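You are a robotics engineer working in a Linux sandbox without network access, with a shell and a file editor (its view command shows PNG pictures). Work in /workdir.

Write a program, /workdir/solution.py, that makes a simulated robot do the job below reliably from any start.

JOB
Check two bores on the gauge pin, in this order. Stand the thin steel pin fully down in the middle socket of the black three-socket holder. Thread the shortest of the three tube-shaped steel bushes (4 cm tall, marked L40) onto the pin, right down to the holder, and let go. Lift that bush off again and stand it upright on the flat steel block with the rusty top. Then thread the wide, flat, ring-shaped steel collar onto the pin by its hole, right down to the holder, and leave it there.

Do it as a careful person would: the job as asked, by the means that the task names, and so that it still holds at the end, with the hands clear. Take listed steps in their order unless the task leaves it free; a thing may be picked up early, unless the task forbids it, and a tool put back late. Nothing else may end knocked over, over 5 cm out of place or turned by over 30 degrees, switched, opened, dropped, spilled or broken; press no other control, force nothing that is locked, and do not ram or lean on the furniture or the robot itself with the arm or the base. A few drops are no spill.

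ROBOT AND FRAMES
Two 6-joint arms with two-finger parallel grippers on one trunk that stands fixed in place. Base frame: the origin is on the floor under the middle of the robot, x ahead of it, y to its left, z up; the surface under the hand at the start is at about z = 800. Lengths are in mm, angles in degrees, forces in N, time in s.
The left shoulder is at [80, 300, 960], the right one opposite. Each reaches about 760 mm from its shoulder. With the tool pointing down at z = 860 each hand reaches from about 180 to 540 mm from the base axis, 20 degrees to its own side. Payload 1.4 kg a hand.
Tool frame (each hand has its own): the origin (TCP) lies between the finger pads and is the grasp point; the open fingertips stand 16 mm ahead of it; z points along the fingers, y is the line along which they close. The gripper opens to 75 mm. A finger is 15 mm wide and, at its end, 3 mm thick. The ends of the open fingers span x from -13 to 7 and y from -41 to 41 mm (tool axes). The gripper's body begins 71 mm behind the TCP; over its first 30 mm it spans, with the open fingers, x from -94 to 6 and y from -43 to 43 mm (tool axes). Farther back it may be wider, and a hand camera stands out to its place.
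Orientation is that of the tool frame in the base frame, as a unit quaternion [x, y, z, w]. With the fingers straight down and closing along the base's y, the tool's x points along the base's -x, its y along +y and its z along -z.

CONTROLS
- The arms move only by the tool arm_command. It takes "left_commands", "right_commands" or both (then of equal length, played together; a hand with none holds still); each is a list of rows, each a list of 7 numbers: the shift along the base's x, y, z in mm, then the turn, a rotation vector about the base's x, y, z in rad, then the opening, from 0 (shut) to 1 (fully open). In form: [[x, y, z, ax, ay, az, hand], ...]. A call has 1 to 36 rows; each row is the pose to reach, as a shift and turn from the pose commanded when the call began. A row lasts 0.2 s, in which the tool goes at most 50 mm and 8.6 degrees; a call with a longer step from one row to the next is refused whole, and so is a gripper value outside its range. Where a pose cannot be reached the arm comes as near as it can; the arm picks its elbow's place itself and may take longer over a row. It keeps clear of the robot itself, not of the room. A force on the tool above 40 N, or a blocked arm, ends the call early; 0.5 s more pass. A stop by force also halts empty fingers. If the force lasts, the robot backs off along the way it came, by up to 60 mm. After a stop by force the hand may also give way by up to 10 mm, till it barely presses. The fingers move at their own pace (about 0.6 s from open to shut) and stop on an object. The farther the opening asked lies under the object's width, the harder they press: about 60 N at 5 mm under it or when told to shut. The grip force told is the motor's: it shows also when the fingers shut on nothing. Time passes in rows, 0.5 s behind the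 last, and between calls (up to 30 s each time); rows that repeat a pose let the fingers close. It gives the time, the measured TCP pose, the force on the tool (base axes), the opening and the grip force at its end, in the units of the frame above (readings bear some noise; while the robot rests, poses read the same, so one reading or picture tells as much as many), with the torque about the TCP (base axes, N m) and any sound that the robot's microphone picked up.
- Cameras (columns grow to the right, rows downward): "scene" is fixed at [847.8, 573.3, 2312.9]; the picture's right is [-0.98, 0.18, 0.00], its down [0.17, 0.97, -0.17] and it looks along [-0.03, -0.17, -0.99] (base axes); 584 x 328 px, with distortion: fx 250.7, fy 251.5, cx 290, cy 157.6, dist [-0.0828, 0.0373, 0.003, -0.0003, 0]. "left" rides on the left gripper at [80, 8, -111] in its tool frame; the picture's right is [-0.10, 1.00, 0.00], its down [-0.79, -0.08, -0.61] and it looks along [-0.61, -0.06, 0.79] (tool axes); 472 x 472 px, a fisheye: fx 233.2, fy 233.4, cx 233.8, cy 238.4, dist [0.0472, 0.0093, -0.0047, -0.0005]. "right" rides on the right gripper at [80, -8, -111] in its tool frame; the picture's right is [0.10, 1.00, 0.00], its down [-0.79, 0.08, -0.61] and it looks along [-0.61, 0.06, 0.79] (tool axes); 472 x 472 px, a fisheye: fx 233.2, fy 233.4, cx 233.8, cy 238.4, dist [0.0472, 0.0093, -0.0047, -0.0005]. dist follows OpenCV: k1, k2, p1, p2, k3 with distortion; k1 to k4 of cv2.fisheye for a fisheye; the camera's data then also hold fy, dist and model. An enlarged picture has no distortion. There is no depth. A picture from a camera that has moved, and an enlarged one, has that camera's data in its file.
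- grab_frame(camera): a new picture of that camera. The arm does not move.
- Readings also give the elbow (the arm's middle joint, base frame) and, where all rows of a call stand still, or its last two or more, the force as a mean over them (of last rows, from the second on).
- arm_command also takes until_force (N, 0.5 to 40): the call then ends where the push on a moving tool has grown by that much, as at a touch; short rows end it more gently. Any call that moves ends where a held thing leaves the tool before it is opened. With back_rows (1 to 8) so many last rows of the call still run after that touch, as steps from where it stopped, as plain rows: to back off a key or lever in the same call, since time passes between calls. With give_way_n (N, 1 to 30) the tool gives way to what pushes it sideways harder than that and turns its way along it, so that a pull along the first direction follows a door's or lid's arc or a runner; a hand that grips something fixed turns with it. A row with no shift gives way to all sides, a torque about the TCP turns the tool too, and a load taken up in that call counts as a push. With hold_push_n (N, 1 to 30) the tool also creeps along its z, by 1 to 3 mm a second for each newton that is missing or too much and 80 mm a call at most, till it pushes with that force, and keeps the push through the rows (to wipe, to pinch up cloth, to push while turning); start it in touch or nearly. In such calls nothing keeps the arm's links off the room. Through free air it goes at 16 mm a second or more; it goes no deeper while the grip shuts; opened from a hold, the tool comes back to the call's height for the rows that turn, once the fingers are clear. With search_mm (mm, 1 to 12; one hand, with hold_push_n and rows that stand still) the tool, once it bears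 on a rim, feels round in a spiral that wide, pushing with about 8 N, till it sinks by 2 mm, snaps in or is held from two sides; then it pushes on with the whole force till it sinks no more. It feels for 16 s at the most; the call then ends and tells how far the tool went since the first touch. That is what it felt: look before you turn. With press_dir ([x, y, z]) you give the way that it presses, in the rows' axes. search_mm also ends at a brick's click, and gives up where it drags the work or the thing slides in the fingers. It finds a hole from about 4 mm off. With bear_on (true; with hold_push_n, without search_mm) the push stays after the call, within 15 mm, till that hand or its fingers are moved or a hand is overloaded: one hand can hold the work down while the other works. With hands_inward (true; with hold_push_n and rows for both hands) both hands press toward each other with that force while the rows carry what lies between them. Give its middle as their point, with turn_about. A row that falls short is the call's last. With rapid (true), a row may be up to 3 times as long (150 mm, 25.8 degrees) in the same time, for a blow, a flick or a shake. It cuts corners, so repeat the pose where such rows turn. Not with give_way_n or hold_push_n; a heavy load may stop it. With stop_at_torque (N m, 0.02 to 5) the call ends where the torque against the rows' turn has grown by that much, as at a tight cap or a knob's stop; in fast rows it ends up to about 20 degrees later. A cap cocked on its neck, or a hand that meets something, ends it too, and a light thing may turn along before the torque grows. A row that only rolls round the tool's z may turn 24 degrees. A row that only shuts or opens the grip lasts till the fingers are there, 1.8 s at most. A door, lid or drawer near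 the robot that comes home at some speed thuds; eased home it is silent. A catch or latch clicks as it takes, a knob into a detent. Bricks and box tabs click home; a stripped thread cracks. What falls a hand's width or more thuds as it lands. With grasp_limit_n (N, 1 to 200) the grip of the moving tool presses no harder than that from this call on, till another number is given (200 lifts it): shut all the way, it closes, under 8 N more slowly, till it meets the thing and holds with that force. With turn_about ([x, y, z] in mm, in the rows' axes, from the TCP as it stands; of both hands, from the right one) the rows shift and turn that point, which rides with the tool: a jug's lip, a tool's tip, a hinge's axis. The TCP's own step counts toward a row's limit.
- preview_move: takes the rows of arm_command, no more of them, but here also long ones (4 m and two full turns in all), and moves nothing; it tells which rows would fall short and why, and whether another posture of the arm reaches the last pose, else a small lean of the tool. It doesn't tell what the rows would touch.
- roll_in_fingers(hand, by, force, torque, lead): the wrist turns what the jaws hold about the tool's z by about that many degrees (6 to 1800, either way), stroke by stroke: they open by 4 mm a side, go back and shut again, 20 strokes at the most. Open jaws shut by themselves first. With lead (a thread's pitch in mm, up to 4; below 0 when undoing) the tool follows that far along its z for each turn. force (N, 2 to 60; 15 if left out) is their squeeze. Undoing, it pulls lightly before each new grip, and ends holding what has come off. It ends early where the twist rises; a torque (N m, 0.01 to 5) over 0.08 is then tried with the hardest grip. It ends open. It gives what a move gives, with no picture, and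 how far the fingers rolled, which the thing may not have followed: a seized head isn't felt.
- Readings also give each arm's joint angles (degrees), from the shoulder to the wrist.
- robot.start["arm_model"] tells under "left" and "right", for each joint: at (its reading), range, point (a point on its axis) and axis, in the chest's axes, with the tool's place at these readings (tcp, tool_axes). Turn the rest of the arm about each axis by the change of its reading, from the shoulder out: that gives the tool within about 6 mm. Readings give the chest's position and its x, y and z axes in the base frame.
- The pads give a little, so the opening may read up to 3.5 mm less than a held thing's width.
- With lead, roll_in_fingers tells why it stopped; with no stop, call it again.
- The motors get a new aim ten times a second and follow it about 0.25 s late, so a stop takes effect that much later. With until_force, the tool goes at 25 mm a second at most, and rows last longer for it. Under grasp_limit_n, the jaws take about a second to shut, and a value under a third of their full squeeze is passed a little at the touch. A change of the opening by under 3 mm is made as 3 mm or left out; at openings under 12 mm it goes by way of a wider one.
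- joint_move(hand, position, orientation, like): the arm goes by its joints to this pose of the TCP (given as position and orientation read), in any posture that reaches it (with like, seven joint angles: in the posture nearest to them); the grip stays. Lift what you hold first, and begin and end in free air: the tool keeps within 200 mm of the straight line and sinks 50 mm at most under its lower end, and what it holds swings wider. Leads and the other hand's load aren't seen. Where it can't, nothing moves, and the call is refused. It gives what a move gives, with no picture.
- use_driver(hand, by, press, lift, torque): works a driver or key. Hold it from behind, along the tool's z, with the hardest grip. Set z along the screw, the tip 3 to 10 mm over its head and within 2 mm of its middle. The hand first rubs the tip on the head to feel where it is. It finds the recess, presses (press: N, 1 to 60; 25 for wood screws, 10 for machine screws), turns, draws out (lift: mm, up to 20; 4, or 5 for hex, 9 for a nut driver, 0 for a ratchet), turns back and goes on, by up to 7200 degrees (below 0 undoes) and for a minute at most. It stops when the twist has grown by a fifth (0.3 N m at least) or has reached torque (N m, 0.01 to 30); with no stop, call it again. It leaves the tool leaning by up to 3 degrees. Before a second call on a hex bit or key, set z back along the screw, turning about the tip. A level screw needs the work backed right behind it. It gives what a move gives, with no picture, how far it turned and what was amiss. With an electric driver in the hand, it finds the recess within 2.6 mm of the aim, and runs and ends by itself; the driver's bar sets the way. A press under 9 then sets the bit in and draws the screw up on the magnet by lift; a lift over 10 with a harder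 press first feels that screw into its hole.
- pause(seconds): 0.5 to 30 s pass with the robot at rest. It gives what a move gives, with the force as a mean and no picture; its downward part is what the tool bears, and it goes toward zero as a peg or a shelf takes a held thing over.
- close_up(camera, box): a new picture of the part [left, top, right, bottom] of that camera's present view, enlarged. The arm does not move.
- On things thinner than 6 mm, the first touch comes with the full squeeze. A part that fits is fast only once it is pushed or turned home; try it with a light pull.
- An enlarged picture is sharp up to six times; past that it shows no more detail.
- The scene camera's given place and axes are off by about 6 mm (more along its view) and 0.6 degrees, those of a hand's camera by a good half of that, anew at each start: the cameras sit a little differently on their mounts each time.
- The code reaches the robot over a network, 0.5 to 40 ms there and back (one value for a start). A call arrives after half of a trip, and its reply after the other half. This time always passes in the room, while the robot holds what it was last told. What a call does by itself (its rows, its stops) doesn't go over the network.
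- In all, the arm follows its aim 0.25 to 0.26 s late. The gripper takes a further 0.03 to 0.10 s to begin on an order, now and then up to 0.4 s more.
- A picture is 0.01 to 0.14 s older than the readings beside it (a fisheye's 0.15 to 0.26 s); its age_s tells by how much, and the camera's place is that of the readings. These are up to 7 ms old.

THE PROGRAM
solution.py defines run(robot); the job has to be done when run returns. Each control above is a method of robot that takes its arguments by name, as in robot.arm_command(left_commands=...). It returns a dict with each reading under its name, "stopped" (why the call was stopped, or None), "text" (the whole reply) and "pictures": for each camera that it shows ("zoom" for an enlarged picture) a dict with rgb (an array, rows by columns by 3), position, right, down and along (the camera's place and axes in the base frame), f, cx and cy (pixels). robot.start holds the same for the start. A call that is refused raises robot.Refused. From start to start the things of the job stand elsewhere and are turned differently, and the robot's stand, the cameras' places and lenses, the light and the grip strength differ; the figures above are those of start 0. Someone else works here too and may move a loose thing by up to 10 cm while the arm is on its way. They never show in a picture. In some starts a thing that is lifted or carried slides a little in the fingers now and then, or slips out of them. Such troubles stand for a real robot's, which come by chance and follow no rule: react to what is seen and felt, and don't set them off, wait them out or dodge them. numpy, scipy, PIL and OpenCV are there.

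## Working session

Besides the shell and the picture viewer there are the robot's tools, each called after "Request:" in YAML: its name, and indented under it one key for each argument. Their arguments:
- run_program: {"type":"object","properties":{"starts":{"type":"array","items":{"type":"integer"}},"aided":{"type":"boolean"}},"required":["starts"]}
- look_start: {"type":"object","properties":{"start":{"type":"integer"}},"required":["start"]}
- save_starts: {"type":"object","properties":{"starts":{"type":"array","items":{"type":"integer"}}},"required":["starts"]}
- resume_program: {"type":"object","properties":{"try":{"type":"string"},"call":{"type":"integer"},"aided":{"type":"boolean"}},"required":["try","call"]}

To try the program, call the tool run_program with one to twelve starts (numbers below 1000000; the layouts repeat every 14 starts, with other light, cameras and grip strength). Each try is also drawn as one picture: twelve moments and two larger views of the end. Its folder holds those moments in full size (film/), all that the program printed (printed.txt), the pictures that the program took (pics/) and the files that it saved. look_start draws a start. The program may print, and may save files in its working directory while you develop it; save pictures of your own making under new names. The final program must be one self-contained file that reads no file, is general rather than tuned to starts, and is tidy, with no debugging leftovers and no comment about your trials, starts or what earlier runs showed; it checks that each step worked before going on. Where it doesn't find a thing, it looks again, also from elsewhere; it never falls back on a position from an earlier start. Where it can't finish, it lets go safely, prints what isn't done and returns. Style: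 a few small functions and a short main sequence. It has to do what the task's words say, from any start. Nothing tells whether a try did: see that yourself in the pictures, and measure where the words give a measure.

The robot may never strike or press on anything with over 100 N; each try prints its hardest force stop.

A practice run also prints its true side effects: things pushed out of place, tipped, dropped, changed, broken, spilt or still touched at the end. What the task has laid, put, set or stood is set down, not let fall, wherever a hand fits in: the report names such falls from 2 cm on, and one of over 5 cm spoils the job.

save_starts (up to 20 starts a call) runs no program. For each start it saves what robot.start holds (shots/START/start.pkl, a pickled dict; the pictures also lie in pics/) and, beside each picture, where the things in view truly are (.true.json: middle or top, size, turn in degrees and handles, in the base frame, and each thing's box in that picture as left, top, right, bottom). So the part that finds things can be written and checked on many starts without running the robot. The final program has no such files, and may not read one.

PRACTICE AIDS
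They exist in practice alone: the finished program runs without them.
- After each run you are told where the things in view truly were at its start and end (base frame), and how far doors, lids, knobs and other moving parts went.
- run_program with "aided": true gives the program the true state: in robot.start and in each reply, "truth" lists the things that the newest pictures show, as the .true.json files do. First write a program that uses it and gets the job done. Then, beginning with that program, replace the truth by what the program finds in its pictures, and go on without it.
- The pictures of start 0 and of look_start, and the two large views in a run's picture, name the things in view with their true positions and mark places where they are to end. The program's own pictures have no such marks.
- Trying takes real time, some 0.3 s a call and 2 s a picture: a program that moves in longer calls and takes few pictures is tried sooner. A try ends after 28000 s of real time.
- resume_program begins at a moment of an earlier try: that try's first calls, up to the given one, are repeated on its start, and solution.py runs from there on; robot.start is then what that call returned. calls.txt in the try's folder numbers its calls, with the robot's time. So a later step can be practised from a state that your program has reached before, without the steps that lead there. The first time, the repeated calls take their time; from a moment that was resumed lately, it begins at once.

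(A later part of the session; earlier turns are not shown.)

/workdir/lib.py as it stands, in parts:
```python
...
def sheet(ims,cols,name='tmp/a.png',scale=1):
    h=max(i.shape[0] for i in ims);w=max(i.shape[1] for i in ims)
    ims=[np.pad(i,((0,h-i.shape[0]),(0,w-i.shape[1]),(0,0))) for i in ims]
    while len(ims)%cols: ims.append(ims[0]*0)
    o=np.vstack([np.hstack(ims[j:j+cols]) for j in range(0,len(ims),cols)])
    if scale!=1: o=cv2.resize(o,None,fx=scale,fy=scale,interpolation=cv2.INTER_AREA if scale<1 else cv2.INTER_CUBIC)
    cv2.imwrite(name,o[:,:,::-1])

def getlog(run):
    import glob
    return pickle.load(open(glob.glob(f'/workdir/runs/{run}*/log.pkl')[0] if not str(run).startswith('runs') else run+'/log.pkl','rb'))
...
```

```bash
cd /workdir; grep -E "TROUBLE|spot|seat|lost|plan|lengths" runs/020_start*/notes.txt | cut -d: -f2- | cut -c1-130
```

```text
[16 12s] plan pin left 2.50 pitch 15.00
[19 34s] spot pin 0.80 d[  1.9 -13.6   3.6] r[-1.9 -3.2 -6.2]
[35 51s] spot holder 0.95 d[ 1.8 -0.5  2.8] r[-0.1 -0.  -3.8]
[75 86s] seat pin 0.90 0.71 d[-1.2  0.4  1.1] r[ 0.3  0.2 -0. ]
[85 94s] plan bush L40 left 2.70 pitch 25.00
[88 112s] spot bush L40 0.72 d[ 4.5 -6.3  5.4] r[ 0.6  1.  -0.4]
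[100 124s] lengths [0.91 0.76 0.73]
[106 132s] spot holder 0.91 d[ 3.7  6.7 -1.4] r[ 0.4 -0.  -0.2]
[130 153s] seat bush L40 0.82 0.68 d[ 0.7 -0.9 -0.2] r[ 0.1 -0.1 -0. ]
[140 161s] plan bush L40 left 4.00 pitch 25.00
[143 176s] spot holder 0.85 d[-1.4 -0.3 -1.1] r[-0.6  0.6 -0.4]
[157 192s] spot block 0.94 d[2.8 6.5 2.4] r[ 0.9 -0.2  1. ]
[183 214s] seat bush L40 0.81 0.80 d[-0.6 -0.9  0.4] r[ 0.2 -0.   0. ]
[193 222s] plan collar left 4.20 pitch 30.00
[196 235s] spot collar 0.69 d[-11.6 -13.5   4.1] r[-3.1  0.5 -9.5]
[201 241s] lost collar 0.14 d[ 0.8 -0.8  0.3] r[-2.1 -0.4  0. ]
[201 241s] TROUBLE lost sight of the collar
[213 252s] plan collar left 4.80 pitch 35.00
[216 267s] spot collar 0.67 d[-2.2 -0.1  2.6] r[-0.1  0.6 -9. ]
[232 287s] spot holder 0.62 d[17.7 13.8  0.9] r[ 1.6 -7.2  0. ]
[258 309s] seat collar 0.54 0.73 d[ 1.  -0.6 -1.9] r[ 0.6 -0.  -0. ]
[16 12s] plan pin left 3.70 pitch 20.00
[19 35s] spot pin 0.66 d[ -8.7 -28.4  -0.9] r[  0.2   0.6 -11.2]
[43 60s] spot holder 0.90 d[4.2 7.6 1.9] r[ 0.   0.2 -2.3]
[79 92s] seat pin 0.86 0.81 d[-1.2  0.   0.7] r[0.2 1.1 0.3]
[89 100s] plan bush L40 right 3.10 pitch 35.00
[92 118s] spot bush L40 0.67 d[-0.5 -7.7  1.2] r[-1.  -0.4 -6.5]
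[103 129s] lengths [0.91 0.77 0.74]
[109 137s] spot holder 0.86 d[-2.3 -4.9  3. ] r[ 0.1  0.4 -0.9]
[129 156s] seat bush L40 0.75 0.73 d[-0.3 -0.3 -0.2] r[ 0.5 -0.4 -0.1]
[139 165s] plan bush L40 right 4.00 pitch 45.00
[142 186s] spot holder 0.76 d[-0.2 -0.5 -0.4] r[-0.   0.1 -0.1]
[156 202s] spot block 0.80 d[ 1.9 -1.6 -0.4] r[-1.2 -0.2 -0.5]
[186 226s] seat bush L40 0.66 0.79 d[ 0.1 -0.6  0. ] r[ 0.4  0.1 -0. ]
[196 235s] plan collar right 2.90 pitch 30.00
[199 248s] spot collar 0.68 d[ 1.   3.  -3.7] r[-0.8  0.6 -2.7]
[215 266s] spot holder 0.76 d[-1.1 -1.5  4.1] r[ 0.8 -0.2  0.3]
[235 285s] seat collar 0.61 0.72 d[-2.2 -0.7 -0.8] r[ 0.4  0.  -0. ]
[14 12s] plan pin left 1.80 pitch 10.00
[17 34s] spot pin 0.82 d[ 4.5 -5.2 -2.1] r[1.  2.4 6.1]
[29 48s] spot holder 0.92 d[-2.7 -2.   0.6] r[ 0.2 -0.2 -1. ]
[71 86s] seat pin 0.88 0.87 d[-1.1  0.7  1.4] r[ 0.3 -0.1  0.7]
[79 93s] plan bush L40 right 2.50 pitch 20.00
[82 110s] spot bush L40 0.73 d[ 1.1 -4.5 -1.8] r[ 0.   2.  -9.4]
[93 121s] lengths [0.94 0.8  0.78]
[99 129s] spot holder 0.84 d[-3.3 -4.9  1.4] r[-0.7  1.  -1.7]
[127 152s] seat bush L40 0.75 0.71 d[-0.3  0.6 -0.2] r[ 0.4 -0.6  0.5]
[135 161s] plan bush L40 left 3.40 pitch 20.00
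[138 180s] spot holder 0.80 d[ 6.  -5.  -0.7] r[ 0.1 -0.2 -0. ]
[152 195s] spot block 0.82 d[ 1.   2.  -0.3] r[-0.3  0.1  0.2]
[178 218s] seat bush L40 0.71 0.78 d[6.9 0.8 0.6] r[ 0.3 -0.3  0.2]
[186 225s] plan collar right 2.50 pitch 20.00
[189 237s] spot collar 0.71 d[ 2.   5.  -1.1] r[ 0.2 -0.2 -5.2]
[208 258s] spot holder 0.71 d[-3.7 -4.3  2.9] r[-0.8 -0.1  0.2]
[236 280s] seat collar 0.61 0.78 d[-2.5 -4.7 -0.9] r[0.2 0.2 0.2]
[18 13s] plan pin left 3.20 pitch 25.00
[21 35s] spot pin 0.78 d[-11.6  -3.8  -7.5] r[0.7 5.9 1.3]
[46 60s] spot holder 0.83 d[-0.   4.8 -2.8] r[ 0.9 -0.3 -1.7]
[86 97s] seat pin 0.83 0.80 d[-0.8  0.   0.3] r[0.3 0.8 0.7]
[98 104s] plan bush L40 right 5.20 pitch 40.00
[101 126s] spot bush L40 0.67 d[-3.1  0.9 -0.5] r[ 1.  -0.2 -0. ]
[110 135s] lengths [0.9  0.75 0.72]
[114 142s] TROUBLE the right arm was stopped: stopped in row 4 (right hand): the held thing left the tool; the commanded pose is n
[128 152s] plan bush L40 right 6.90 pitch 45.00
[131 172s] spot bush L40 0.67 d[-2.6 -0.8  2.5] r[-0.3  0.8  8.4]
[142 182s] lengths [0.84 0.69 0.64]
[148 191s] spot holder 0.79 d[-2.4 -1.7  2.2] r[-0.1  0.6 -0.5]
[172 213s] seat bush L40 0.61 0.70 d[0.2 0.7 0.1] r[ 0.3 -0.2 -0.1]
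[184 222s] plan bush L40 left 4.00 pitch 25.00
[187 235s] spot holder 0.76 d[ 7.4 -2.3  0.2] r[ 0.1 -0.   1.2]
[203 252s] spot block 0.81 d[-0.7 -4.6 -0. ] r[-1.1  0.2 -0.1]
[227 271s] seat bush L40 0.70 0.70 d[ 1.7 -0.9  0.7] r[0.3 0.3 0. ]
[239 279s] plan collar right 3.50 pitch 35.00
[242 294s] spot collar 0.60 d[ 1.1 -1.1 -3. ] r[-0.4 -0.2 -7.3]
[262 316s] spot holder 0.77 d[-1.7 -0.8  3.5] r[ 0.2 -0.4  0.1]
[276 328s] TROUBLE the collar doesn't go down on the holder
[281 333s] spot holder 0.77 d[ 0.2 -1.3  0.6] r[-1.  -0.5 -0. ]
[307 354s] seat collar 0.60 0.64 d[ 1.7 -1.7 -0.4] r[ 0.3  0.2 -0. ]
```

```bash
cd /workdir; sh() { awk -v a=$2 -v b=$3 '{n=substr($1,2)+0; if(n>=a&&n<=b) print}' runs/$1/notes.txt | cut -c1-150; }; sh 020_start42 196 258 | grep -v survey; echo; sh 020_start48 262 276;  echo; sh 020_start47 164 178 | grep -v look; python -c "
from lib import *
L=getlog('020_start42')
for n in (194,195,197,198,199,200,228,229,230,231,234):
    name,k,r=L[n]
    print(n,name,np.round(k['left_commands'][-1],2) if 'left_commands' in k else '',r.get('left_position'),r.get('left_joint angles'),r.get('left_force'))
import glob
sheet([cv2.imread(f'runs/020_start42/v{n:03d}.jpg')[:,:,::-1] for n in (196,201,232,258)]+[cv2.imread(f'runs/020_start48/v{n:03d}.jpg')[:,:,::-1] for n in (264,270,276,307)],4,scale=.85)"
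```

```text
[196 235s] spot collar 0.69 d[-11.6 -13.5   4.1] r[-3.1  0.5 -9.5]
[201 241s] lost collar 0.14 d[ 0.8 -0.8  0.3] r[-2.1 -0.4  0. ]
[201 241s] TROUBLE lost sight of the collar
[213 252s] plan collar left 4.80 pitch 35.00
[216 267s] spot collar 0.67 d[-2.2 -0.1  2.6] r[-0.1  0.6 -9. ]
[221 273s] look [0.9] d[ 0.1 -0.3  1.4] r[-0.2 -0.5  0. ]
[226 278s] look [0.9] d[-0.2 -0.2 -1.1] r[ 0.  0. -0.]
[226 278s] grasp error [-0.54  0.33 -1.73]
[227 280s] width 57.8
[229 282s] grip 0.87 d[-0.6  0.2 -0.1] r[-0.3  0.2  0. ]
[232 287s] spot holder 0.62 d[17.7 13.8  0.9] r[ 1.6 -7.2  0. ]
[233 287s] grip 0.88 d[0. 0. 0.] r[0.8 0.4 5. ]
[234 287s] look [0.68 0.77] d[-0.2 -1.3 -4.9] r[1.  3.8 0.1] d[-0.  -0.  -0.1] r[ 0. -0.  0.]
[234 287s] lower [-13.14 -11.22  83.67] [5.23 5.12] [-1.  -0.4 -4.1] [0. 0. 0.]
[236 291s] look [0.74 0.77] d[-0.2 -1.9  1.2] r[-1.4  0.2 -0.6] d[ 0.2 -0.3 -2.2] r[-3.3 -1.1 -2.9]
[236 291s] lower [ 0.55 -4.31 75.43] [-0.46  2.62] [ 6.  -0.5 -1.9] [0. 0. 0.]
[238 292s] look [0.73 0.78] d[-0.9 -0.3  0. ] r[-0.3  0.3  0.1] d[-0.1 -0.  -0. ] r[ 0.   0.  -2.1]
[238 292s] lower [ 0.68 -0.93 71.35] [-1.02  0.48] [-0.8  1.3 -1.9] [0. 0. 0.]
[240 294s] look [0.73 0.82] d[ 0.5  0.5 -1.5] r[1.3 0.1 0.1] d[ 0.  -0.1 -0. ] r[ 0.1  0.  -1.9]
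[240 294s] lower [-0.28  1.2  63.61] [-0.18  1.31] [-0.1  0.2 -0.8] [0. 0. 0.]
[242 296s] look [0.73 0.84] d[-0.6 -0.4 -0.4] r[-0.   0.4 -0.1] d[-0.   0.1 -0. ] r[ 0.1 -0.   0. ]
[242 296s] lower [-0.23  1.61 54.38] [-0.51 -0.24] [ 0.5  0.1 -0.8] [0. 0. 0.]
[244 297s] look [0.66 0.85] d[ 0.  -0.6 -0.1] r[-0.3 -0.  -0. ] d[0. 0. 0.] r[-0.  0. -0.]
[244 297s] lower [ 0.11  0.35 47.18] [-0.08 -0.6 ] [ 1.   0.8 -1.5] [0. 0. 0.]
[246 299s] look [0.69 0.86] d[ 0.5  1.2 -0.1] r[0.  0.  0.1] d[ 0.  0. -0.] r[-0. -0. -0.]
[246 299s] lower [-1.67 -1.13 36.52] [ 0.06 -0.28] [ 0.3  0.7 -1.2] [1.12 0.08 1.53]
[248 300s] look [0.65 0.87] d[ 0.7  0.7 -0.1] r[ 0.1 -0.   0.3] d[-0.  0.  0.] r[-0. -0. -0.]
[248 300s] lower [ 0.15 -1.87 33.44] [-0.27 -0.1 ] [ 0.8  0.  -1.7] [0.37 1.42 0.74]
[250 302s] look [0.63 0.86] d[ 0.1  0.2 -0.5] r[-0.1  0.  -0.1] d[0.  0.1 0. ] r[ 0. -0. -0.]
[250 302s] lower [-0.88 -0.77 21.5 ] [0.08 0.08] [ 0.3 -0.5 -1.6] [1.12 2.02 1.24]
[252 303s] look [0.58 0.83] d[0.1 0.4 0.1] r[-0.1  0.  -0.1] d[-0.   0.1  0.1] r[ 0. -0.  0.]
[252 303s] lower [-0.22  0.69  9.04] [0.03 0.02] [ 0.2 -0.4 -1.5] [1.17 0.96 1.64]
[254 305s] look [0.55 0.79] d[-0.3 -0.5 -0.1] r[-0.2 -0.1  0.1] d[ 0.  -0.1 -0. ] r[-0. -0. -1.]
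[254 305s] lower [0.67 0.31 0.27] [-0.05  0.07] [-0.2 -1.  -0.6] [ 0.97  0.87 -0.01]
[258 309s] seat collar 0.54 0.73 d[ 1.  -0.6 -1.9] r[ 0.6 -0.  -0. ]

[262 316s] spot holder 0.77 d[-1.7 -0.8  3.5] r[ 0.2 -0.4  0.1]
[263 316s] grip 0.82 d[-0. -0. -0.] r[-0.  0.  0.]
[264 316s] look [0.73 0.67] d[-0.1 -0.2  0. ] r[-0.1  0.2 -0. ] d[ 0.   0.2 -0.1] r[ 0.1  0.1 -0.4]
[264 316s] lower [11.9   0.44 68.64] [ 1.21 -1.05] [-5.2 -5.2 -4.8] [0. 0. 0.]
[266 320s] look [0.65 0.74] d[0.3 0.2 1. ] r[ 0.1 -0.5 -0.1] d[ 0.1  0.2 -0.1] r[-0.  -0.1 -0.5]
[266 320s] lower [-2.96 -0.75 47.84] [1.28 0.64] [ 7.4  5.4 -3.7] [0. 0. 0.]
[268 322s] look [0.67 0.72] d[-0.1  0.5  0.5] r[1.  0.4 0.2] d[-0.  -0.   0.1] r[ 0.1 -0.  -0. ]
[268 322s] lower [-2.02  0.03 38.01] [-0.11  1.21] [ 4.6  3.1 -2.8] [ 1.5   0.52 -0.45]
[270 323s] look [0.63 0.74] d[ 1.9 -1.8 -1. ] r[-0.9 -0.2 -0.4] d[-0.   0.1 -0.1] r[-0.1  0.1  1.7]
[270 323s] lower [-1.98  1.85 35.67] [ 0.09 -0.65] [ 3.9  2.8 -2.9] [ 1.86 -0.65 -1.18]
[272 325s] look [0.63 0.73] d[-0.1 -0.7 -0.3] r[-0.   0.1  0.2] d[-0. -0.  0.] r[ 0.  -0.   1.7]
[272 325s] lower [-1.64  0.46 32.15] [-0.18 -0.33] [-1.1 -0.5 -3.6] [ 3.51 -0.36 -1.36]
[274 326s] look [0.62 0.75] d[0.5 0.7 0.5] r[1.1 0.  0.1] d[-0.1 -0.1  0. ] r[-0.   0.1  0. ]
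[274 326s] lower [-0.5   0.9  27.31] [-0.6  0.4] [ 1.2  2.5 -0.9] [ 3.71 -0.7  -8.95]
[276 328s] look [0.65 0.75] d[-0.2  0.3 -0.6] r[-0.1  0.2 -0.1] d[ 0.  -0.1  0. ] r[-0. -0. -0.]
[276 328s] lower [ 1.62  0.62 23.56] [-0.81 -0.08] [ 0.2 -0.4 -0.8] [  2.34  -1.75 -16.56]
[276 328s] TROUBLE the collar doesn't go down on the holder

[164 206s] lower [ 1.47 -0.48 24.18] [0.24 0.71] [-1.9  2.2 -2.4] [0. 0. 0.]
[166 207s] lower [ 1.05 -3.64 12.66] [-0.12 -2.1 ] [ 1.7  0.1 -1.2] [0. 0. 0.]
[168 209s] lower [-0.96 -3.51  1.2 ] [-0.82 -0.83] [ 3.6 -3.   2.1] [-0.09  2.16  1.81]
[170 210s] lower [-0.91 -3.35  1.82] [-0.82  1.03] [ 2.  -2.3  2.3] [ 0.87  5.17 -0.99]
[172 211s] lower [ 0.34 -0.54  2.65] [-0.15  2.2 ] [-6.5  1.4 -0.7] [ 0.77  5.63 -4.09]
[174 213s] lower [5.14 1.59 2.47] [-0.38  0.73] [-5.5  2.9  0.1] [-3.49  4.61 -8.06]
[178 218s] seat bush L40 0.71 0.78 d[6.9 0.8 0.6] r[ 0.3 -0.3  0.2]
194 arm_command [ 107.75 -542.22  -54.77   -0.15   -0.53   -1.5     1.  ] [339.3, -150.8, 922.8] [58.0, 38.2, 0.0, 70.1, 38.4, 88.9, -2.0] [-2.5, 5.0, -1.3]
195 pause  [339.3, -150.9, 922.8] [58.0, 38.2, 0.0, 70.0, 38.4, 88.9, -2.0] [-3.7, 5.5, -1.9]
197 arm_command [ -8.15  -7.93 -61.76  -0.01  -0.01  -0.     1.  ] [334.1, -162.1, 865.1] [59.2, 42.2, 0.0, 76.7, 27.5, 89.0, -1.7] [-0.5, 1.4, 1.8]
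198 arm_command [-2.95  3.27 -4.06 -0.01 -0.01  0.01  1.  ] [329.2, -154.6, 847.8] [59.2, 42.2, 0.0, 80.5, 24.7, 89.0, -1.7] [2.7, -2.0, -1.0]
199 arm_command [ 1.95 -4.23 13.24 -0.02 -0.02  0.01  1.  ] [328.7, -158.3, 854.6] [59.5, 41.5, 0.0, 80.4, 24.4, 89.6, -1.0] [0.2, 0.5, -2.5]
200 arm_command [ 2.45 -0.53  6.44 -0.   -0.01 -0.    1.  ] [331.0, -160.3, 861.7] [59.7, 41.2, 0.0, 79.5, 25.0, 90.2, -1.0] [1.5, -0.4, -2.3]
228 arm_command [ 0.   0.  94.9  0.   0.   0.   0. ] [317.1, -206.0, 893.0] [63.0, 48.7, 0.0, 59.1, 38.3, 89.5, -1.4] [-0.1, 0.3, -6.2]
229 close_up  None None None
230 arm_command [ 87.41 314.17  35.24  -0.08  -0.03  -0.25   0.  ] [403.5, 105.3, 941.3] [20.1, 12.4, 0.0, 103.6, 40.4, 56.0, -50.5] [-1.4, -1.0, -5.1]
231 pause  [403.5, 105.2, 941.4] [20.1, 12.4, 0.0, 103.6, 40.4, 56.0, -50.5] [-1.0, -0.4, -4.1]
234 close_up  None None None
```

View /workdir/tmp/a.png

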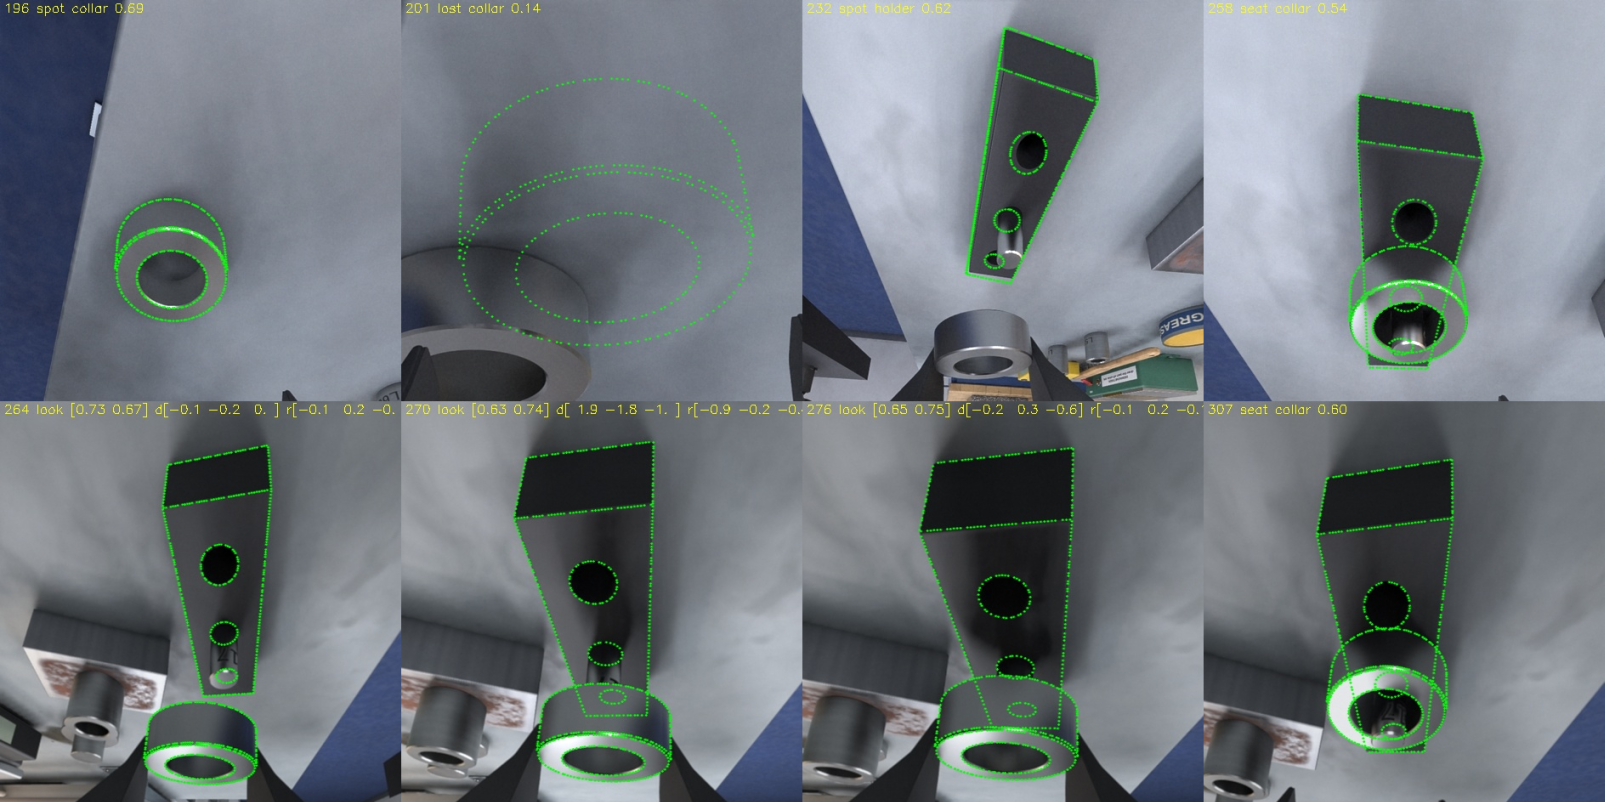

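```bash
cd /workdir; ls; ls src tmp; cat src/a_vision.py
```

```text
__pycache__
dev.py
ed.py
lib.py
pics
runs
shots
solution.py
src
start0
tmp
vis.py
src:
a_vision.py
b_arm.py
c_bench.py
d_steps.py

tmp:
a.png
a0.png
a5.png
f1.py
f2.py
f3.py
f4.py
f5.py
f6.py
fing.pkl
g1.py
g2.py
k1.py
k2.py
k3.py
prof
reach.py
scenes.pkl
scenes.png
src_v1
t1.py
t2.py
t20.py
t21.py
t22.py
t23.py
t24.py
t25.py
t3.py
t4.py
t5.py
t6.py
t7.py
t8.py
t9.py
wrapper.py
"""Check two bores on the gauge pin.

Things are found by fitting their outlines to camera pictures. The arms are
soft and misread their pose, so every grasp and every placing is steered by
the hand's own camera, relative to the thing itself.
Poses are 4x4 matrices, lengths mm; a thing's origin is the middle of its foot.
"""
import cv2
import numpy as np
from scipy.spatial.transform import Rotation

TABLE = 800.0
SAFE = TABLE + 95  # clears all that stands on the table
FOUND = 0.4  # share of an outline that must lie on edges
LEAN = np.radians(10)  # the pin enters its tight socket leaning this much
UP = np.array([0.0, 0.0, 1.0])
SPOTS = np.array([[x, y, TABLE] for x in range(280, 730, 15) for y in range(-405, 410, 15)])
inv, norm = np.linalg.inv, np.linalg.norm


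class Trouble(Exception):
    """A step did not go as planned."""


# ---------------------------------------------------------------- geometry

def turn(vector):
    return Rotation.from_rotvec(vector).as_matrix()


def turn_between(start, end):
    return Rotation.from_matrix(end[:3, :3] @ start[:3, :3].T).as_rotvec()


def pose(position, rotation=np.eye(3)):
    result = np.eye(4)
    result[:3, :3], result[:3, 3] = rotation, position
    return result


def moved(start, shift, vector=(0, 0, 0)):
    return pose(start[:3, 3] + shift, turn(vector) @ start[:3, :3])


def swung(start, point, vector):
    """A pose turned about a point."""
    return pose(point + turn(vector) @ (start[:3, 3] - point), turn(vector) @ start[:3, :3])


def carry(frame, points):
    return np.asarray(points) @ frame[:3, :3].T + frame[:3, 3]


def upright(x, y, yaw=0.0, z=TABLE):
    return pose([x, y, z], turn(UP * yaw))


def righted(frame):
    """A pose stood upright the shortest way."""
    return moved(frame, 0, Rotation.align_vectors([UP], [frame[:3, 2]])[0].as_rotvec())


def tilt(frame):
    return np.degrees(np.arccos(min(1, frame[2, 2])))


def middle(shape, where):
    return carry(where, [UP * shape.height / 2])


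def yaw_of(frame):
    return np.arctan2(frame[1, 0], frame[0, 0])


def apart(a, b):
    return norm(a[:2, 3] - b[:2, 3])


# ------------------------------------------------------------------ shapes
# edges(eye) lists the outline seen from eye: a point and a direction per mm.
# tone is the colour of the top's patches against the table's, with its tolerance
# (logarithms of brightness, red over green, green over blue).

DARK = ((-1.0, 0.02, 0.0), (0.6, 0.08, 0.1))
RUSTY = ((-0.2, 0.2, 0.06), (0.6, 0.14, 0.1))
STEEL = ((-0.6, 0.03, 0.02), (1.5, 0.1, 0.1))
BRIGHT = ((-0.1, 0.0, 0.0), (0.7, 0.08, 0.1))


def arc(radius, z, first=0.0, last=2 * np.pi, x=0.0):
    count = int((last - first) * radius) + 1
    angle = first + (last - first) * (np.arange(count) + 0.5) / count
    c, s, o = np.cos(angle), np.sin(angle), np.zeros(count)
    return np.c_[x + radius * c, radius * s, o + z, -s, c, o]


def line(start, end):
    span = np.subtract(end, start)
    count = int(norm(span)) + 1
    return np.c_[start + np.outer((np.arange(count) + 0.5) / count, span),
                 np.tile(span / norm(span), (count, 1))]


class Tube:
    """A chamfered cylinder, solid if its bore is 0."""
    grain, yaws, chamfer, patches = 1.5, [0.0], 0.8, [(0, 0, 0)]

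    def __init__(self, name, tone, radius, bore, height):
        self.name, self.tone = name, tone
        self.radius, self.bore, self.height = radius, bore, height

    def edges(self, eye):
        r, h, c = self.radius, self.height, self.chamfer
        half = np.arccos(min(1, r / norm(eye[:2])))
        sides = np.arctan2(eye[1], eye[0]) + np.array([-half, half])
        parts = [arc(r, z, *sides) for z in (c, h - c)]
        parts += [line([x, y, 1], [x, y, h - 1])
                  for x, y in zip(r * np.cos(sides), r * np.sin(sides))]
        if not 0 < eye[2] < h:
            parts += [arc(rim, h * (eye[2] > 0)) for rim in (r - c, self.bore) if rim]
        return np.vstack(parts)

    def distance(self, points):
        return np.maximum(norm(points[..., :2], axis=-1) - self.radius,
                          points[..., 2] - self.height)


class Box:
    """A cuboid with round holes (x, radius) in its top."""
    grain, yaws, bevel = 2.0, np.radians(np.arange(0, 180, 6)), 0.3

    def __init__(self, name, tone, length, width, height, holes=()):
        self.name, self.tone, self.height, self.holes = name, tone, height, holes
        self.half = np.array([length, width]) / 2
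        self.radius = norm(self.half)
        self.patches = [(length / 3, 0, 0), (-length / 3, 0, 0)]

    def edges(self, eye):
        (a, b), h = self.half - self.bevel, self.height - self.bevel
        corners = [(a, b), (-a, b), (-a, -b), (a, -b), (a, b)]
        facing = [eye[1] > b, eye[0] < -a, eye[1] < -b, eye[0] > a]
        parts = [arc(radius, self.height, x=x) for x, radius in self.holes]
        for i, (p, q) in enumerate(zip(corners, corners[1:])):
            parts.append(line([*p, h], [*q, h]))
            if facing[i]:
                parts.append(line([*p, 0], [*q, 0]))
            if facing[i] or facing[i - 1]:
                parts.append(line([*p, 0], [*p, h]))
        return np.vstack(parts)

    def distance(self, points):
        return np.maximum((abs(points[..., :2]) - self.half).max(-1),
                          points[..., 2] - self.height)


class Fingers:
    """The open fingers' outline as the hand's camera sees it, in tool axes."""
    grain, height = 0.7, 0
    knots = np.array([[6.5, 49.4, -23], [6.5, 44.45, -9.3], [6.5, 40.1, 16],
                      [6.5, 37.5, 16], [-6.5, 37.5, 16], [-30.4, 37.5, -17]])

    def edges(self, eye):
        return np.vstack([line(p, q)
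                          for knots in (self.knots, self.knots * [1, -1, 1])
                          for p, q in zip(knots, knots[1:])])


HOLDER = Box("holder", DARK, 130, 44, 30, [(-40, 8.12), (0, 8.62), (40, 9.12)])
BLOCK = Box("block", RUSTY, 100, 60, 35)
PIN = Tube("pin", BRIGHT, 8.44, 0, 60)
COLLAR = Tube("collar", STEEL, 30, 18.8, 22)
BUSHES = [Tube(f"bush L{height}", STEEL, 20, 13.3, height) for height in (40, 50, 60)]
BUSH = BUSHES[0]
STUB = Tube("stub's flange", STEEL, 37, 0, 12)
GRIP_HEIGHT = {PIN: 52, BUSH: 28, COLLAR: 21}


# ------------------------------------------------------------------ vision

def camera_pose(picture):
    axes = np.array([picture["right"], picture["down"], picture["along"]]).T
    return pose(picture["position"], Rotation.from_matrix(axes).as_matrix())


class View:
    """An undistorted picture, with the pose of the camera that took it."""

    def __init__(self, picture, camera):
        self.camera, self.eye, self.f = camera, camera[:3, 3], picture["f"]
        self.centre = np.array([picture["cx"], picture["cy"]])
        self.rgb = picture["rgb"].astype(np.float32)
        self.smooth = cv2.GaussianBlur(self.rgb, (0, 0), 0.7)
        steps = norm(np.diff(cv2.blur(self.smooth, (1, 7)), axis=1), axis=2)
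        self.noise = 1.5 * np.median(steps) + 0.3

    def project(self, points):
        local = carry(inv(self.camera), points)
        return self.centre + self.f * local[..., :2] / np.maximum(local[..., 2:], 1)

    def zoom_at(self, where):
        """Pixels per mm at a pose."""
        return self.f / max(carry(inv(self.camera), where[:3, 3])[2], 50)

    def outline(self, shape, where):
        """The outline's points, their pixels, and its normals in the picture."""
        edges = shape.edges(carry(inv(where), self.eye))
        points = carry(where, edges[:, :3])
        pixels = self.project(points)
        along = self.project(points + 0.1 * edges[:, 3:] @ where[:3, :3].T) - pixels
        length = norm(along, axis=1) + 1e-9
        spaced = np.diff(np.cumsum(length) // (0.1 * shape.grain * self.zoom_at(where)), prepend=-1) > 0
        return points[spaced], pixels[spaced], (along[:, ::-1] * [1, -1] / length[:, None])[spaced]

    def crossings(self, pixels, normals, reach):
        """Offsets and strengths (0 to 1) of the sharp edges along each normal."""
        steps = np.arange(-reach - 4, reach + 4.1, 0.5)
        across = pixels[:, None] + steps[:, None] * normals[:, None]
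        along = normals[:, None, ::-1] * [-1, 1]
        colour = np.mean([cv2.remap(self.smooth, np.float32(across + k * along), None,
                                    cv2.INTER_LINEAR, borderMode=cv2.BORDER_REPLICATE)
                          for k in range(-3, 4)], axis=0)
        fine = norm(colour[:, 10:-6] - colour[:, 6:-10], axis=2) / 2
        wide = norm(colour[:, 16:] - colour[:, :-16], axis=2) / 8
        a, b, c = fine[:, :-2], fine[:, 1:-1], fine[:, 2:]
        offsets = steps[9:-9] + np.clip((a - c) / np.minimum(a - 2 * b + c, -1e-6), -1, 1) / 4
        inside = ((pixels > 3) & (pixels < np.subtract(self.rgb.shape[1::-1], 4))).all(1)
        sharp = np.maximum(b - wide[:, 1:-1], 0) * (b >= a) * (b > c) * inside[:, None]
        return offsets, sharp ** 2 / (sharp ** 2 + self.noise ** 2)

    def fit(self, shape, guess, slack):
        """Pull a pose onto the edges; slack is its doubt (mm, degrees).

        Returns the share of the outline that lies on edges, and the pose.
        """
        prior = np.diag(np.repeat([slack[0], np.radians(slack[1])], 3) ** -2.0)
        where = guess
        for width in (1, 0.7, 0.5, 0.35, 0.25, 0.2):
            width = max(0.7, width * self.zoom_at(guess))
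            points, pixels, normals = self.outline(shape, where)
            offsets, strength = self.crossings(pixels, normals, np.ceil(3 * width + 1))
            motions = [*np.eye(3), *(np.cross(e, points - where[:3, 3]) for e in np.eye(3))]
            slopes = np.array([((self.project(points + 1e-4 * m) - pixels) * normals).sum(1)
                               for m in motions]).T / 1e-4
            gone = np.r_[where[:3, 3] - guess[:3, 3], turn_between(guess, where)]
            step = np.zeros(6)
            for _ in range(6):
                match = strength * np.exp(-0.5 * ((offsets - (slopes @ step)[:, None]) / width) ** 2)
                weight = match ** 2 / ((match ** 2).sum(1, keepdims=True) + 0.1) / (2 * width) ** 2
                step = np.linalg.solve(slopes.T * weight.sum(1) @ slopes + prior,
                                       slopes.T @ (weight * offsets).sum(1) - prior @ gone)
            where = moved(where, step[:3], step[3:])
        return match.max(1).mean(), where

    def directions(self, scale):
        """A scaled-down map of sharp edges, as cosine and sine of twice their angle."""
        small = cv2.resize(self.rgb, None, fx=scale, fy=scale, interpolation=cv2.INTER_AREA)
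        (gx, gy), wide = ([cv2.Sobel(cv2.GaussianBlur(small, (0, 0), blur), -1, *axis) / 8
                           for axis in ((1, 0), (0, 1))] for blur in (0.8, 2.5))
        power = (gx * gx + gy * gy).sum(2) + 1e-6
        sharp = np.maximum(np.sqrt(power) - norm(np.dstack(wide), axis=2), 0) ** 2
        weight = sharp / (sharp + np.median(power) + 0.1) / power
        return np.dstack([(gx * gx - gy * gy).sum(2) * weight, 2 * (gx * gy).sum(2) * weight])

    def seek(self, shape, guesses, reach):
        """Slide each guess across the picture by up to reach mm; best matches first."""
        scale = min(1, 1 / shape.grain / np.median([self.zoom_at(g) for g in guesses]))
        field, border = self.directions(scale), 400
        size = field.shape[1::-1]
        field = np.pad(field, ((border, border), (border, border), (0, 0)))
        matches = []
        for guess in guesses:
            _, pixels, normals = self.outline(shape, guess)
            cells = np.round((pixels + 0.5) * scale - 0.5).astype(int)
            room = int(reach * self.zoom_at(guess) * scale) + 1
            low, high = cells.min(0), cells.max(0) + 1
            if min(low) - room < -border or max(high - size) + room > border:
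                continue
            stencil = np.zeros((*(high - low)[::-1], 2), np.float32)
            a, b = normals.T
            np.add.at(stencil, tuple((cells - low).T[::-1]), np.c_[a * a - b * b, 2 * a * b])
            (u0, v0), (u1, v1) = low + border - room, high + border + room
            scores = cv2.matchTemplate(field[v0:v1, u0:u1], stencil, cv2.TM_CCORR)
            _, score, _, spot = cv2.minMaxLoc(scores)
            shift = self.camera[:3, :2] @ np.subtract(spot, room) / scale / self.zoom_at(guess)
            ray = guess[:3, 3] - self.eye
            matches.append((score / len(cells), swung(guess, self.eye, np.cross(ray, shift) / (ray @ ray))))
        return [where for _, where in sorted(matches, key=lambda m: -m[0])]

    def spread(self, shape, poses, count, alike=3):
        """The first so many poses, with only a few at any one spot of the picture."""
        kept, spots = [], np.zeros((0, 2))
        for where in poses:
            spot = self.project(middle(shape, where))
            if len(kept) < count and sum(norm(spots - spot, axis=1) < 12 * self.zoom_at(where)) < alike:
                kept, spots = kept + [where], np.r_[spots, spot]
        return kept

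    def find(self, shape, guess, slack, reach, tries=120):
        """The best fit within reach mm of a guess, tried at many distances and tilts."""
        ray = (guess[:3, 3] - self.eye) / norm(guess[:3, 3] - self.eye)
        draws = np.random.default_rng(0).uniform(-1.5, 1.5, (tries, 4))
        guesses = [moved(guess, ray * d[0] * slack[0], d[1:] * np.radians(slack[1])) for d in draws]
        starts = [guess] + self.spread(shape, self.seek(shape, guesses, reach), tries // 24)
        return max((self.fit(shape, start, slack) for start in starts), key=lambda fit: fit[0])

    def suits(self, shape, spots):
        """How well (0 to 1) the colours would suit a thing standing at each spot."""
        size = int(25 * self.zoom_at(pose(SPOTS.mean(0))))
        soft = np.log(cv2.blur(self.rgb, (size, size)) + 1)
        table, tops = (cv2.remap(soft, np.float32([self.project(points)]), None,
                                 cv2.INTER_LINEAR, borderValue=(np.nan,) * 3)[0]
                       for points in (SPOTS, spots + UP * shape.height))
        red, green, blue = (tops - np.nanmedian(table, axis=0)).T
        misfit = (np.c_[green, red - green, green - blue] - shape.tone[0]) / shape.tone[1]
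        return np.nan_to_num(np.exp(-0.5 * (misfit ** 4).sum(1)))

    def scan(self, shape, slack):
        """Places on the table where a thing of this shape may stand, with their scores."""
        spots = SPOTS[self.suits(shape, SPOTS) > 0.5]
        cells = np.unique(np.round(spots[:, :2] / 50) * 50, axis=0)
        guesses = [upright(x, y, yaw) for x, y in cells for yaw in shape.yaws]
        fits = []
        for guess in self.spread(shape, self.seek(shape, guesses, 35), 30, 2) if guesses else []:
            ray = guess[:3, 3] - self.eye
            fits.append(self.fit(shape, righted(moved(guess, ray * (TABLE - guess[2, 3]) / ray[2])), slack))
        return [(quality * self.suits(shape, carry(where, shape.patches)).mean(), where)
                for quality, where in fits]


def scene_view(robot):
    """The whole work area from the fixed camera, stitched from enlarged pictures."""
    whole = robot.start["pictures"]["scene"]
    camera, frame = camera_pose(whole), np.array(whole["rgb"].shape[1::-1])
    pixels = View(whole, camera).project(np.vstack([SPOTS, SPOTS + 70 * UP]))
    size = frame * np.clip(whole["f"] / 1500, 1 / 6, 1)
    low = np.clip(pixels.min(0) - 3, 0, frame - size)
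    high = np.clip(pixels.max(0) + 3 - size, low, frame - size)
    columns, rows = map(np.linspace, low, high, np.ceil((high - low) / (size - 4)).astype(int) + 1)
    tiles = [zoom(robot, "scene", (u, v), (u, v) + size) for u in columns for v in rows]
    f = tiles[0]["f"]
    shifts = [-np.array([tile["cx"], tile["cy"]]) * f / tile["f"] for tile in tiles]
    corner = np.min(shifts, axis=0)
    rgb = np.zeros((*(np.ptp(shifts, axis=0) + frame).astype(int)[::-1], 3), np.uint8)
    for tile, shift in zip(tiles, shifts):
        cv2.warpAffine(tile["rgb"], np.c_[np.eye(2) * f / tile["f"], shift - corner],
                       rgb.shape[1::-1], rgb, borderMode=cv2.BORDER_TRANSPARENT)
    return View({"rgb": rgb, "f": f, "cx": -corner[0], "cy": -corner[1]}, camera)


def zoom(robot, camera, low, high):
    box = [round(float(edge)) for edge in (*low, *high)]
    return robot.close_up(camera=camera, box=box)["pictures"]["zoom"]
```

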